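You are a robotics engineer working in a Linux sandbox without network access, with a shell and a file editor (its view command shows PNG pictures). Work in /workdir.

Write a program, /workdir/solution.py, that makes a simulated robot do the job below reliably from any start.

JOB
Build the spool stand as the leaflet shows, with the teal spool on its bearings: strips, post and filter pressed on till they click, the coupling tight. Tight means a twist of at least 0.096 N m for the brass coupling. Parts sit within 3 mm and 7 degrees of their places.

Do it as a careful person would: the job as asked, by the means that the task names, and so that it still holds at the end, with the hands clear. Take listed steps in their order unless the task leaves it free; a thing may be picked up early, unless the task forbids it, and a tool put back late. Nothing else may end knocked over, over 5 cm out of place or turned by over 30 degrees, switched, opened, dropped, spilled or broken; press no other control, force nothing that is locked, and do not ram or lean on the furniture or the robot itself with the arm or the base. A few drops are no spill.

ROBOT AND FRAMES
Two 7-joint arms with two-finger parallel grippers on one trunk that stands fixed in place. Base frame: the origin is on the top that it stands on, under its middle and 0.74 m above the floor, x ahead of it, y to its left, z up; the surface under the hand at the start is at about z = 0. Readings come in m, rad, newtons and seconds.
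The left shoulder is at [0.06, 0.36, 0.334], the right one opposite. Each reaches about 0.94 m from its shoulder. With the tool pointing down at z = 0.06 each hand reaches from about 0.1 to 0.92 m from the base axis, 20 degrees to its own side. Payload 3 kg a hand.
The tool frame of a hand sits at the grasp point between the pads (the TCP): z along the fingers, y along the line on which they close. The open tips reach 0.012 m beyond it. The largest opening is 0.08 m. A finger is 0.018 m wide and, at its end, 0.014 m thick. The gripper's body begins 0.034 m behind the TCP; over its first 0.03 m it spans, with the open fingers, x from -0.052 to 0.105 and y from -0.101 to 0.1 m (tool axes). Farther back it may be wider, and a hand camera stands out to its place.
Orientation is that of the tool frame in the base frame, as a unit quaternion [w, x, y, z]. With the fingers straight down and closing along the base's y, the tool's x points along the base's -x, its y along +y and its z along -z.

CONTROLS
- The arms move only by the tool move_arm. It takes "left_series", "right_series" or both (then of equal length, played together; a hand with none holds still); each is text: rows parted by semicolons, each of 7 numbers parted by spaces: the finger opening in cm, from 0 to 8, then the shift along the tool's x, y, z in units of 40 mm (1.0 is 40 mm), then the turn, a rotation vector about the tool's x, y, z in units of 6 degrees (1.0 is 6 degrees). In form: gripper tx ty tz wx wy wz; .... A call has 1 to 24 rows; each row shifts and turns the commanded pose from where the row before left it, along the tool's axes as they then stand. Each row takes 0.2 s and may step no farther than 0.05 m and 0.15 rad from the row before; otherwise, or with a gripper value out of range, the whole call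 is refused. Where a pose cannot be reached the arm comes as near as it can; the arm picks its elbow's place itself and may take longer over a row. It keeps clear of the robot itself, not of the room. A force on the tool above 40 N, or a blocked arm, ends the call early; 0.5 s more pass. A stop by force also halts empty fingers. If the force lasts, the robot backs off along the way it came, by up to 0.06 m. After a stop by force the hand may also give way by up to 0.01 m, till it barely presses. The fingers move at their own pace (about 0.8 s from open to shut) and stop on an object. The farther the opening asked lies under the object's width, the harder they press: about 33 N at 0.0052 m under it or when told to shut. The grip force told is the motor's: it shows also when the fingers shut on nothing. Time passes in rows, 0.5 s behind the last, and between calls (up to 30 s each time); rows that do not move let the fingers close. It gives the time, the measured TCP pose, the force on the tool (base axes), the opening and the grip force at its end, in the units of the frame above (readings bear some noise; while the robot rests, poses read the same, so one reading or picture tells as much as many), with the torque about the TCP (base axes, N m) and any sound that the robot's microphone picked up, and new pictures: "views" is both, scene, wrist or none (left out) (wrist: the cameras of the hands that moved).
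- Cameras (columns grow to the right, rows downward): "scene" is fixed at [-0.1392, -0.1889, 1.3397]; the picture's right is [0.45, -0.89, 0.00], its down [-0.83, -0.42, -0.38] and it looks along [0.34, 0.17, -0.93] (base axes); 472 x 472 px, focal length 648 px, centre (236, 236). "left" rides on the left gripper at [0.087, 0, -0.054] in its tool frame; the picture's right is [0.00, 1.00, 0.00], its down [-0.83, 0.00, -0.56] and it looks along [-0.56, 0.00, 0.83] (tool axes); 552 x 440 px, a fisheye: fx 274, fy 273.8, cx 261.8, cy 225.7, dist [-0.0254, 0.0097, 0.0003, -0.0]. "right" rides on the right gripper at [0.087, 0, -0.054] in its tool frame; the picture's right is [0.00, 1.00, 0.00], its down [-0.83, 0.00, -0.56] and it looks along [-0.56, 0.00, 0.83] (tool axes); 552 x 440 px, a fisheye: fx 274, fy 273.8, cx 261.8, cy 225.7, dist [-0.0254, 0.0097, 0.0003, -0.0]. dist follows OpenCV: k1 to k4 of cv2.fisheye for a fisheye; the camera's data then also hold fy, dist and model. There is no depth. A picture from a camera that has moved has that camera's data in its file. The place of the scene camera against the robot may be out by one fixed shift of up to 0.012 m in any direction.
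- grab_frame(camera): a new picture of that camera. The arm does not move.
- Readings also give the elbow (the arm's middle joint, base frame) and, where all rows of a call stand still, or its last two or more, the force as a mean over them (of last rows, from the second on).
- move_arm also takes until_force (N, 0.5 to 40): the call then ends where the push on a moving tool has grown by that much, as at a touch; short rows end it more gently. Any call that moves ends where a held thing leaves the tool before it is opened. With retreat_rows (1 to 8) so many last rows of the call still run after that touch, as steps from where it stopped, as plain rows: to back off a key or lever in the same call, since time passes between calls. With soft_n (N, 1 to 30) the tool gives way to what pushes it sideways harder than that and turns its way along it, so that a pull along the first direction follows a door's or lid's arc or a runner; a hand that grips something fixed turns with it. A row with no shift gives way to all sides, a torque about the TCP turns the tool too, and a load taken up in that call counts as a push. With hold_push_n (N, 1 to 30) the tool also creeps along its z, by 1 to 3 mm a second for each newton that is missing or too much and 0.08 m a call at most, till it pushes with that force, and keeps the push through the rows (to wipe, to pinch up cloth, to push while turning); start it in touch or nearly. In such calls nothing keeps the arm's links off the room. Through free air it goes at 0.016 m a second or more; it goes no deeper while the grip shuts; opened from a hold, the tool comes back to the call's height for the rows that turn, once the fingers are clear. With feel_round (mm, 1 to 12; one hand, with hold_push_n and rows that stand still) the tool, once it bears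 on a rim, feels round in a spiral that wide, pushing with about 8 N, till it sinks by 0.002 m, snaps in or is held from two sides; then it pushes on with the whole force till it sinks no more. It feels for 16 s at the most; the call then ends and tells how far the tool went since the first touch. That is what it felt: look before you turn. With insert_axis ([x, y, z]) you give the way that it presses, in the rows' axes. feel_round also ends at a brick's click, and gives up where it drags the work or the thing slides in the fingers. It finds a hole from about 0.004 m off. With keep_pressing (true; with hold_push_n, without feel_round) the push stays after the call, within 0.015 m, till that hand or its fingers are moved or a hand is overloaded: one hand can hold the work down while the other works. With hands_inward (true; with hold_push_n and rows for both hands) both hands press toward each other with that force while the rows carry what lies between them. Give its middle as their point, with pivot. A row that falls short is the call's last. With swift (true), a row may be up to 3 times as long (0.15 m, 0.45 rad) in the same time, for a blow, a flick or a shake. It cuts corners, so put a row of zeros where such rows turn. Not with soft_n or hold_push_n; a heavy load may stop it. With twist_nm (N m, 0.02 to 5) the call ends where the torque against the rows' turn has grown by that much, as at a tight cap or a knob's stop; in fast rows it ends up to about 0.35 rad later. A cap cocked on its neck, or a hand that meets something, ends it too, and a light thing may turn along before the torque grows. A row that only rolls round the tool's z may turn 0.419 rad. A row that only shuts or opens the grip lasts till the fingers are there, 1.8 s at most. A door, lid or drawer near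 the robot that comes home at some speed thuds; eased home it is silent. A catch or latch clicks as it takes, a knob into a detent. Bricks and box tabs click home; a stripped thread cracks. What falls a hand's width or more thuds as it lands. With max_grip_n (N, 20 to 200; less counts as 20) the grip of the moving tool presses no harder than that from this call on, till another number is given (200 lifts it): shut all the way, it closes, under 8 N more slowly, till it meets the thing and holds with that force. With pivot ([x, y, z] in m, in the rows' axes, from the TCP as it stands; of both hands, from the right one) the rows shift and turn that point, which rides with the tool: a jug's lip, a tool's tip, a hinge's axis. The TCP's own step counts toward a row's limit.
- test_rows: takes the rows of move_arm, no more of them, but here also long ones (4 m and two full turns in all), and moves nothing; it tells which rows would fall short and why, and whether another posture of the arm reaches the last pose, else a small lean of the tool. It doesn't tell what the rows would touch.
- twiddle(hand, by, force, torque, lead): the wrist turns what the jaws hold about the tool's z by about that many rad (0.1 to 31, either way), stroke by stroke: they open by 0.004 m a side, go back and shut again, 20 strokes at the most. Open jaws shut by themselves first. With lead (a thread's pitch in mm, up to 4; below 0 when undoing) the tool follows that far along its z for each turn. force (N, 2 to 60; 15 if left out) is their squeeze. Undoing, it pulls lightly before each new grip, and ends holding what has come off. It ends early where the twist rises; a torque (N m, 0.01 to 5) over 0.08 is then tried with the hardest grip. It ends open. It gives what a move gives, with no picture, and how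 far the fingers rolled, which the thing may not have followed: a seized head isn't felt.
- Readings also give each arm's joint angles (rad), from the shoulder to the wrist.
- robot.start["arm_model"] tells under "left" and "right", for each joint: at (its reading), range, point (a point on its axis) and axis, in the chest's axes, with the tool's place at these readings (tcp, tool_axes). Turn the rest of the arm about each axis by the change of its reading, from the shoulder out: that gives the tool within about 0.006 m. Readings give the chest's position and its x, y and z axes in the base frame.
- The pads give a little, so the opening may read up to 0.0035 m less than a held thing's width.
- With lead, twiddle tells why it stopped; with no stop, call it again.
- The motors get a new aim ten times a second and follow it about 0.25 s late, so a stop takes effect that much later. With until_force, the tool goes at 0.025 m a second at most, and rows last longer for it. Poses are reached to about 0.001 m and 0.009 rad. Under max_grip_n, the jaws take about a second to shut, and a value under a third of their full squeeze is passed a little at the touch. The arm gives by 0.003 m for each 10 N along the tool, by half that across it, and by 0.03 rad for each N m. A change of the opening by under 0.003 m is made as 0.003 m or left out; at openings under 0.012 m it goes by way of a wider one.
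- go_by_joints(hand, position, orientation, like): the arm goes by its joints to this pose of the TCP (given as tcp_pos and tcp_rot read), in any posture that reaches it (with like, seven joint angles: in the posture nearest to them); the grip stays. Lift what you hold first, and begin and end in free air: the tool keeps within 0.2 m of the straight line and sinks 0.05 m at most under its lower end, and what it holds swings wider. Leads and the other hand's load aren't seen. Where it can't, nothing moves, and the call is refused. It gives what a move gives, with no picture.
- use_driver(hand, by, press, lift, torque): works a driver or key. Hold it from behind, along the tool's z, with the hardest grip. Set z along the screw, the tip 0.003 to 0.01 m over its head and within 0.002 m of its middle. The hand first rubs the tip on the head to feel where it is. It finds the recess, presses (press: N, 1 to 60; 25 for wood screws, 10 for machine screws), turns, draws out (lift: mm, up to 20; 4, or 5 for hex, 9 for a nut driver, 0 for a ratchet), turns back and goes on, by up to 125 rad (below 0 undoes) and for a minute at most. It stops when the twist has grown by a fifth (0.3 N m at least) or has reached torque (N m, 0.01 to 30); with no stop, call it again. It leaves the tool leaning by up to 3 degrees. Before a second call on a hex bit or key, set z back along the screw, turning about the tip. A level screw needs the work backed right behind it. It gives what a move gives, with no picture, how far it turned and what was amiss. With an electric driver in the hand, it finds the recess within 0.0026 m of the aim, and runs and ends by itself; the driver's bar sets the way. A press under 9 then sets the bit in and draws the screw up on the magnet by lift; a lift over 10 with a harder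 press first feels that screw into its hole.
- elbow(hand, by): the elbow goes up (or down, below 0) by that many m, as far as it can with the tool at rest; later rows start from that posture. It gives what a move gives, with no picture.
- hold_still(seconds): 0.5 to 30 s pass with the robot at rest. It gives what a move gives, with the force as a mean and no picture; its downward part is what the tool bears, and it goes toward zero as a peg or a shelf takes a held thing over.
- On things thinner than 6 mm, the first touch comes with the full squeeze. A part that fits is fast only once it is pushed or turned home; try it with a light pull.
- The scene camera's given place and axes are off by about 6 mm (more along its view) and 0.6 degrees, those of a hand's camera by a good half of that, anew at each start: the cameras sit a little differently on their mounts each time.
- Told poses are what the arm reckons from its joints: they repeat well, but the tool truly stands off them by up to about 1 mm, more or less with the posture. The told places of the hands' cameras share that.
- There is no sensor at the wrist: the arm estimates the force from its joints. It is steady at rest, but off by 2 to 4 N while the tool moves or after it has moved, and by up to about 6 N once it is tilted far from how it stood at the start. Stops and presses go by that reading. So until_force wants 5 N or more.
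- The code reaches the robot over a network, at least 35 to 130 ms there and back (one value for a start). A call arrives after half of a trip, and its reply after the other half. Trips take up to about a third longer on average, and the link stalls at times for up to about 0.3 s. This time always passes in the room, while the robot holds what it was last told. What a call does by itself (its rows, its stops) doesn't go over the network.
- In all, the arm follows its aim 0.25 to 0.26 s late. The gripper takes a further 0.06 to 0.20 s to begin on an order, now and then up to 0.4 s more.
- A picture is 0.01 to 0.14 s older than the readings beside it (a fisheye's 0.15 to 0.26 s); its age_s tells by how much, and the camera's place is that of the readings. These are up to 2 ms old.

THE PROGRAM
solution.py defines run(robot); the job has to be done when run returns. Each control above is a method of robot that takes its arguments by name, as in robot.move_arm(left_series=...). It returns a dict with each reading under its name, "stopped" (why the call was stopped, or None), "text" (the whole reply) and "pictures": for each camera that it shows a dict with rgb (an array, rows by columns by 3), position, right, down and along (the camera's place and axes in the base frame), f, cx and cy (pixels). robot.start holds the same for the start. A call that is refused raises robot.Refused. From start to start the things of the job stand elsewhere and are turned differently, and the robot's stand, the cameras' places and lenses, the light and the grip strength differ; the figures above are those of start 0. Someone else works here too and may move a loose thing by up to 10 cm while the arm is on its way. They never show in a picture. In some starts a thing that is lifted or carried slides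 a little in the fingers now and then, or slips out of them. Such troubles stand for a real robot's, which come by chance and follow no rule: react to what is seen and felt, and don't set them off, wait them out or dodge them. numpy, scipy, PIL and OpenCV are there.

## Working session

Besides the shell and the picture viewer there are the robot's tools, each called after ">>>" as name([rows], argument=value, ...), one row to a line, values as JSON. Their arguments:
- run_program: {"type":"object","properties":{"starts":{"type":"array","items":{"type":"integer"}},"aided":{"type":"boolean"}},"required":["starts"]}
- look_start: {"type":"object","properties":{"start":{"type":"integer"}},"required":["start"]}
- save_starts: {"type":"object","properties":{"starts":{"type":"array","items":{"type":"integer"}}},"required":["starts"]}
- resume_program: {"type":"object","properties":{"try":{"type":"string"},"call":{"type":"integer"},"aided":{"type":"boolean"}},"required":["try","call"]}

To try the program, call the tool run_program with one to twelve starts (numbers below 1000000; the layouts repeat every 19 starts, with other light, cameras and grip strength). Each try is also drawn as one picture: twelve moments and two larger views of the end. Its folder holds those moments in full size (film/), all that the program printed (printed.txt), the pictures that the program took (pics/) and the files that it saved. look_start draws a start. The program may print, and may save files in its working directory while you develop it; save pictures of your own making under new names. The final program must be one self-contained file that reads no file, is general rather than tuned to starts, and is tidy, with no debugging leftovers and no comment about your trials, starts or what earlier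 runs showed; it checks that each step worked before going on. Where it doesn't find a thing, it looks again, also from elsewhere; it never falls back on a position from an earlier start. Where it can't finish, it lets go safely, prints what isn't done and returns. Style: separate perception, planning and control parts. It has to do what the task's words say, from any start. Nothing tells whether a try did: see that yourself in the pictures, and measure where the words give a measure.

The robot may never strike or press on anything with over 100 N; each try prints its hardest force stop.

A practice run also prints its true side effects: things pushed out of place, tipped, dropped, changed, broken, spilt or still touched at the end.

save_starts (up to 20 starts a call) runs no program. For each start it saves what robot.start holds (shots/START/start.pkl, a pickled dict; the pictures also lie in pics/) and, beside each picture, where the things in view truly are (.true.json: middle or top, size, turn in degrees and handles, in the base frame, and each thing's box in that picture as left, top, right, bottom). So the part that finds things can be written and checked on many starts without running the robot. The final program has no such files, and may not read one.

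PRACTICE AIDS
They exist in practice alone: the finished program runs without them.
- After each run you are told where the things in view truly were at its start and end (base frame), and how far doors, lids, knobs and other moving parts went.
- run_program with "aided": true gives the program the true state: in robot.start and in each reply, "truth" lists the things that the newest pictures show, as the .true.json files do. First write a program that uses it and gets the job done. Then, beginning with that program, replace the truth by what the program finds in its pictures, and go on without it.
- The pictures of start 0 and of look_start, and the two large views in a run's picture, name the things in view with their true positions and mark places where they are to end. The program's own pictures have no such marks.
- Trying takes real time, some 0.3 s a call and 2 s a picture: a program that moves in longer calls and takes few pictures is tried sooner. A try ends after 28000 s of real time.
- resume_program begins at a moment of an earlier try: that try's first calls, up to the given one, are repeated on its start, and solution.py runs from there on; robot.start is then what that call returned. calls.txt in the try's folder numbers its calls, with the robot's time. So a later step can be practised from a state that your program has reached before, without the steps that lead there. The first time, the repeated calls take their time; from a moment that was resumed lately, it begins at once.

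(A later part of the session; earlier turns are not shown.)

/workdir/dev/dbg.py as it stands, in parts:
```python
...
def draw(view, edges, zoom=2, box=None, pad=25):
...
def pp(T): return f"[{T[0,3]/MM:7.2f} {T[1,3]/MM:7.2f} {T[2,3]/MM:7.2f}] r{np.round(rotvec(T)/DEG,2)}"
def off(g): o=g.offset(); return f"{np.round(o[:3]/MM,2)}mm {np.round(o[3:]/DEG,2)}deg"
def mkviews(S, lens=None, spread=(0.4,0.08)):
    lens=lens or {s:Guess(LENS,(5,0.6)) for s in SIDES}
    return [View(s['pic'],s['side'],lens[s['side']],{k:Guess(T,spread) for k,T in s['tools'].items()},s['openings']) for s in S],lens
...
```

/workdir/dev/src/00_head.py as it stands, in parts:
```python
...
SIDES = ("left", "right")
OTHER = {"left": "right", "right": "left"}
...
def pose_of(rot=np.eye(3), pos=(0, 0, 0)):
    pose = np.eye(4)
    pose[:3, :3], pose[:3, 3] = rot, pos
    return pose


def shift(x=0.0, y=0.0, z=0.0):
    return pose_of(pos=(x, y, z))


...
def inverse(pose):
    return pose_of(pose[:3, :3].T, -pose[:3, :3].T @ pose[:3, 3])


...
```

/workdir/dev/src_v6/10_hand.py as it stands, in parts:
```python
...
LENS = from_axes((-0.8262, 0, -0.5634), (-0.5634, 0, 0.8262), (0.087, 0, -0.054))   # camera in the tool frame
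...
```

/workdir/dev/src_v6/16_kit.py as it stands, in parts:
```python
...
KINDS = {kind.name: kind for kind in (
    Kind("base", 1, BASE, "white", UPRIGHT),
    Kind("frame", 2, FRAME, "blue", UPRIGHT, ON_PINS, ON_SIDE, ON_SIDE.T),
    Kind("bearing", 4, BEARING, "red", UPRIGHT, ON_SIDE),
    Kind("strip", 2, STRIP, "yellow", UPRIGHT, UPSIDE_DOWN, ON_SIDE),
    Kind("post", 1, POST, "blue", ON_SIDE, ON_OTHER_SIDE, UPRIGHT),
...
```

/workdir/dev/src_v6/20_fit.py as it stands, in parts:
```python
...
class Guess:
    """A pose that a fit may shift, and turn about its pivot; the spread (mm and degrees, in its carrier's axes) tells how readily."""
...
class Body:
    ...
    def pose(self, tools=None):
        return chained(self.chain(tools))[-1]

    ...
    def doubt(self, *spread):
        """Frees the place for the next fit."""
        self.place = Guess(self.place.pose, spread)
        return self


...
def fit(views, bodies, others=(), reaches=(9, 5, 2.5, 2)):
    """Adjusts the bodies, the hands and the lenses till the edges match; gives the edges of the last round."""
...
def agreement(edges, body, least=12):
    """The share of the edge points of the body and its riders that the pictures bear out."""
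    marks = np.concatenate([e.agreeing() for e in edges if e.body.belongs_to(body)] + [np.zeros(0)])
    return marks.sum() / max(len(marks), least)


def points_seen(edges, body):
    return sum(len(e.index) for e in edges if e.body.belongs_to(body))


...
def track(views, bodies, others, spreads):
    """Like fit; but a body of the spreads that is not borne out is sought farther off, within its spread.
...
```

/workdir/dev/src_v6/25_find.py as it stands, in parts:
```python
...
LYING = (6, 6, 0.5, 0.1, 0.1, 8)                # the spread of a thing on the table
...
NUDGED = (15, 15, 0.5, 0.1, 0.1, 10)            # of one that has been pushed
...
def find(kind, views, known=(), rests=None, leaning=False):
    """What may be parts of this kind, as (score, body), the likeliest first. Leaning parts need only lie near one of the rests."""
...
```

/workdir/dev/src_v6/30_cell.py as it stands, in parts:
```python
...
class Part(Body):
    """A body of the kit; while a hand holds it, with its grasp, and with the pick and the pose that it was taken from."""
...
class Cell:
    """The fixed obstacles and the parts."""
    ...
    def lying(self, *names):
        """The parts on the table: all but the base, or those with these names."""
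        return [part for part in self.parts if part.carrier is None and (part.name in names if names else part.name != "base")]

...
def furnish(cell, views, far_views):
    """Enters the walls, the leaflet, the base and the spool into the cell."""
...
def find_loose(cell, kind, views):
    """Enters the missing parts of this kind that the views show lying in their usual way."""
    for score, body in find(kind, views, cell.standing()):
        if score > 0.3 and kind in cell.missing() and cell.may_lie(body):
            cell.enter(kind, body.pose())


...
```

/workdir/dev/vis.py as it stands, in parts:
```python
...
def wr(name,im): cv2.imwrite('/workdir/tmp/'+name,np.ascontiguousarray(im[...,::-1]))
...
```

```bash
cd /workdir && export OMP_NUM_THREADS=1 OPENBLAS_NUM_THREADS=1; grep -n -E "^(LYING|NUDGED|LEANING|SLIPPED|HELD|GRIPPED|RESTING)" dev/src/*.py | cut -c1-170; sed -n 98,129p dev/src/20_fit.py; cat > dev/t_fr2.py <<'EOF'
exec(open('/workdir/dev/load.py').read())
from PIL import Image
run = '098_start226'
lens = {s: Guess(LENS, (5, 0.6)) for s in SIDES}
def views(names, spread=(0.4, 0.08)):
    S = []
    for n in names:
        j = json.load(open(f'/workdir/runs/{run}/pics/{n}.json')); j['rgb'] = np.array(Image.open(f'/workdir/runs/{run}/pics/{n}.png').convert('RGB'))
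        side = n.split('_')[1]; cam = pose_of(np.stack([j['right'], j['down'], j['along']], 1), j['position'])
        S.append(dict(pic=j, side=side, tools={side: cam @ inverse(LENS), OTHER[side]: shift(-1, 0, 2)}, openings={s: 0.036 if spread[0] == 0 else 0.08 for s in SIDES}))
    return mkviews(S, lens, spread)[0]
first = views(['002_left', '003_right']); V = views(['006_right', '010_left', '013_left', '017_right'])
cell = Cell({'left': shift(.56, .76), 'right': shift(.55, .2)}); furnish(cell, V, first)
for n in ('frame', 'strip'): find_loose(cell, KINDS[n], V)
V += views('023_left 029_left 033_left 043_right 049_right 056_right'.split())
fit(V, [cell.base], cell.parts, (20, 14, 8, 4)); print('cal', agreement(fit(V, cell.lying('base', 'frame', 'strip'), cell.parts), cell.base), {s: off(l) for s, l in lens.items()})
for l in lens.values(): l.prior, l.spread = l.pose, l.spread * 1e-4
ims = []
for a, b in (('587_left', '595_left'), ('694_left', '701_left'), ('798_left', '806_left'), ('864_left', '913_left')):
    A, B = views([a], (0, 0)), views([b], (0, 0))
    f = find(KINDS['frame'], A); s, body = f[0]; p = Part(KINDS['frame'], body.pose())
    e = track(A, [p], [], {p: NUDGED}); print(a, round(agreement(e, p), 2), pp(p.pose())); p.doubt(*LYING)
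    e = track(B, [p], [], {p: NUDGED}); print('   ', b, round(agreement(e, p), 2), pp(p.pose()), points_seen(e, p)); ims.append(draw(B[0], e, 700))
H = max(i.shape[0] for i in ims); W = max(i.shape[1] for i in ims)
ims = [np.pad(i, ((0, H - i.shape[0]), (0, W - i.shape[1]), (0, 0))) for i in ims]
wr('fr.png', np.vstack([np.hstack(ims[:2]), np.hstack(ims[2:])]))
EOF
timeout 100 python3 dev/t_fr2.py
```

```text
dev/src/25_find.py:5:LYING = (6, 6, 0.5, 0.1, 0.1, 8)                # the spread of a thing on the table
dev/src/25_find.py:6:RESTING = (0.7, 0.7, 0.4, 0.05, 0.05, 0.4)      # of one that has just been seen from nearly the same place
dev/src/25_find.py:7:NUDGED = (15, 15, 0.5, 0.1, 0.1, 10)            # of one that has been pushed
dev/src/25_find.py:8:LEANING = (8, 8, 6, 9, 9, 9)                    # and of one that leans on another
dev/src/65_crew.py:6:GRIPPED = (2, 0.4, 2, 1.5, 4, 1.5)
dev/src/65_crew.py:7:HELD = (0.5, 0.2, 0.5, 1, 1.5, 1)
dev/src/65_crew.py:8:SLIPPED = (6, 1, 6, 2, 15, 6)

    def masks(self, colour):
        """The pixels of that colour, by one or more thresholds."""
        if colour == "white":
            return [(self.brightness > level) & (self.saturation < 0.3) for level in (1.15, 1.35, 1.6)]
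        hue, width, saturation = HUES[colour]
        return [(np.abs((self.hue - hue + 180) % 360 - 180) < width) & (self.saturation > saturation)]

    @property
    def chain(self):
        return [self.tools[self.side], self.lens]

    @property
    def camera(self):
        return self.tools[self.side].pose @ self.lens.pose

    def project(self, points):
        local = apply(inverse(self.camera), points)
        radius = np.hypot(local[..., 0], local[..., 1]) + 1e-12
        angle = np.arctan2(radius, local[..., 2])
        bent = angle * np.polyval(self.distortion, np.minimum(angle, 1.5) ** 2)
        return self.centre + self.focal * local[..., :2] * (bent / radius)[..., None]

    def on_level(self, pixels, height):
        """Where the rays through the pixels meet the level plane at that height."""
        flat = (pixels - self.centre) / self.focal
        bent = angle = np.linalg.norm(flat, axis=-1, keepdims=True)
        for _ in range(3):
            angle = bent / np.polyval(self.distortion, angle ** 2)
        rays = np.concatenate([unit(flat) * np.sin(angle), np.cos(angle)], -1) @ self.camera[:3, :3].T
        eye = self.camera[:3, 3]
        return eye + rays * (height - eye[2]) / np.minimum(rays[..., 2:], -1e-3)
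cal 0.9741573033707865 {'left': '[-4.87 -0.18  4.31]mm [-0.26 -0.06  0.09]deg', 'right': '[-0.48 -1.31 -1.73]mm [0.09 0.15 0.01]deg'}
587_left 0.71 [ 319.30  440.74   -0.01] r[  -0.03    0.03 -173.36]
    595_left 0.94 [ 319.00  441.14   -0.14] r[  -0.03    0.02 -173.34] 160
694_left 1.0 [ 311.41  426.54   -0.12] r[ 0.   -0.   51.86]
    701_left 0.96 [ 310.87  426.85   -0.41] r[ 0.02  0.   52.12] 158
798_left 1.0 [ 284.08  419.38   -0.03] r[ 0.   -0.   97.47]
    806_left 0.96 [ 283.46  419.63   -0.22] r[ 0.01  0.01 97.56] 158
864_left 1.0 [ 283.06  413.28   -0.10] r[  0.     0.   142.99]
    913_left 0.96 [ 282.60  413.08   -0.20] r[  0.03  -0.02 143.17] 160
```

View /workdir/tmp/fr.png

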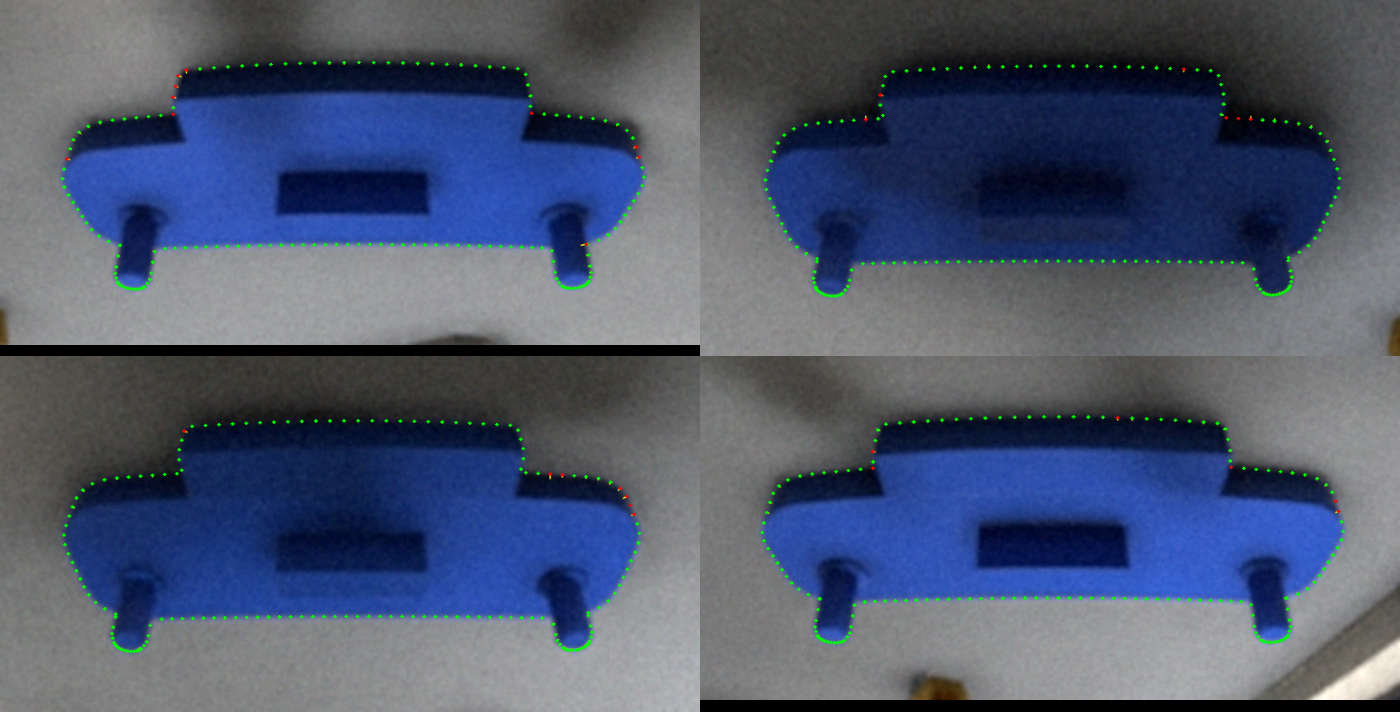

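```bash
cd /workdir && cmp solution.py dev/final_v6.py && echo same_as_v6; python3 -m py_compile solution.py && echo compiles; wc -l solution.py; python3 dev/unused.py; grep -nE "open\(|np\.load|pickle|imwrite|imread|truth|\.save\(" solution.py; grep -niE "#.*(start [0-9]|trial|earlier run|run [0-9]|layout [0-9]|debug)" solution.py; ls -d */ | head -30
```

```text
same_as_v6
compiles
3241 solution.py
once []
attr never read set()
undefined {'refusal', 'copy', 'trouble', 'Rotation', 'cv2', 're', 'functools', 'ndimage', 'itertools', 'np', 'contextlib', 'ConvexHull'}
long [] 166854
__pycache__/
data/
dev/
pics/
runs/
shots/
start0/
tmp/
```

```bash
cd /workdir && ls runs | tail -14; for d in $(ls -d runs/*098* 2>/dev/null); do echo "== $d"; ls $d | head -20; done; for f in $(find runs -path "*098*" -name printed.txt | sort); do echo "=== $f"; cat $f | cut -c1-170 | head -50; done
```

```text
096_start207
096_start208
096_start218
097_start207
098_start209
098_start210
098_start211
098_start212
098_start213
098_start214
098_start215
098_start216
098_start217
098_start226
== runs/098_start209
calls.txt
film
film.png
pics
printed.txt
solution.py
== runs/098_start210
calls.txt
film
film.png
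pics
printed.txt
solution.py
== runs/098_start211
calls.txt
film
film.png
pics
printed.txt
solution.py
== runs/098_start212
calls.txt
film
film.png
pics
printed.txt
solution.py
== runs/098_start213
calls.txt
film
film.png
pics
printed.txt
solution.py
== runs/098_start214
calls.txt
film
film.png
pics
printed.txt
solution.py
== runs/098_start215
calls.txt
film
film.png
pics
printed.txt
solution.py
== runs/098_start216
calls.txt
film
film.png
pics
printed.txt
solution.py
== runs/098_start217
calls.txt
film
film.png
pics
printed.txt
solution.py
== runs/098_start226
calls.txt
film
film.png
pics
printed.txt
solution.py
=== runs/098_start209/printed.txt
Trouble: the pictures of the base do not agree.
Trouble: there is no way to the bearing's place.
Trouble: the coupling has come too near to something else.
The stand is built.
=== runs/098_start210/printed.txt
The stand is built.
=== runs/098_start211/printed.txt
Trouble: the right hand is shut and empty.
Trouble: the right hand is shut and empty.
Trouble: the arms find no free way.
Trouble: the right hand is shut and empty.
Trouble: the left hand is shut and empty.
The stand is built.
=== runs/098_start212/printed.txt
The stand is built.
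=== runs/098_start213/printed.txt
Trouble: the right hand is shut and empty.
Trouble: the left hand is shut and empty.
Trouble: the right hand is shut and empty.
Trouble: the spool is not where it should be.
The stand is built.
=== runs/098_start214/printed.txt
Trouble: the filter lies the other way round.
The stand is built.
=== runs/098_start215/printed.txt
Trouble: the right hand is shut and empty.
The stand is built.
=== runs/098_start216/printed.txt
The stand is built.
=== runs/098_start217/printed.txt
Trouble: the table's edges, the base or the spool are not in sight.
Trouble: the left hand is shut and empty.
The stand is built.
=== runs/098_start226/printed.txt
Trouble: the arms find no free way.
Trouble: the base has not come to its place.
Trouble: the base has not come to its place.
Trouble: the left arm ended 13 mm short: stopped in row 1 (left hand): the arm was blocked (arm near the robot's body); the commanded pose is now the measured one.
Trouble: the left hand is shut and empty.
Trouble: the frame is not where it should be.
Trouble: the frame is not where it should be.
Trouble: the frame is not where it should be.
Trouble: the frame is not where it should be.
Trouble: the frame is not where it should be.
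Trouble: the frame is not where it should be.
Trouble: the frame is not where it should be.
Trouble: the frame is not where it should be.
Giving up: there have been too many troubles. Not done: frame, bearing, bearing, bearing, bearing, strip, strip, post, coupling, filter, spool
```

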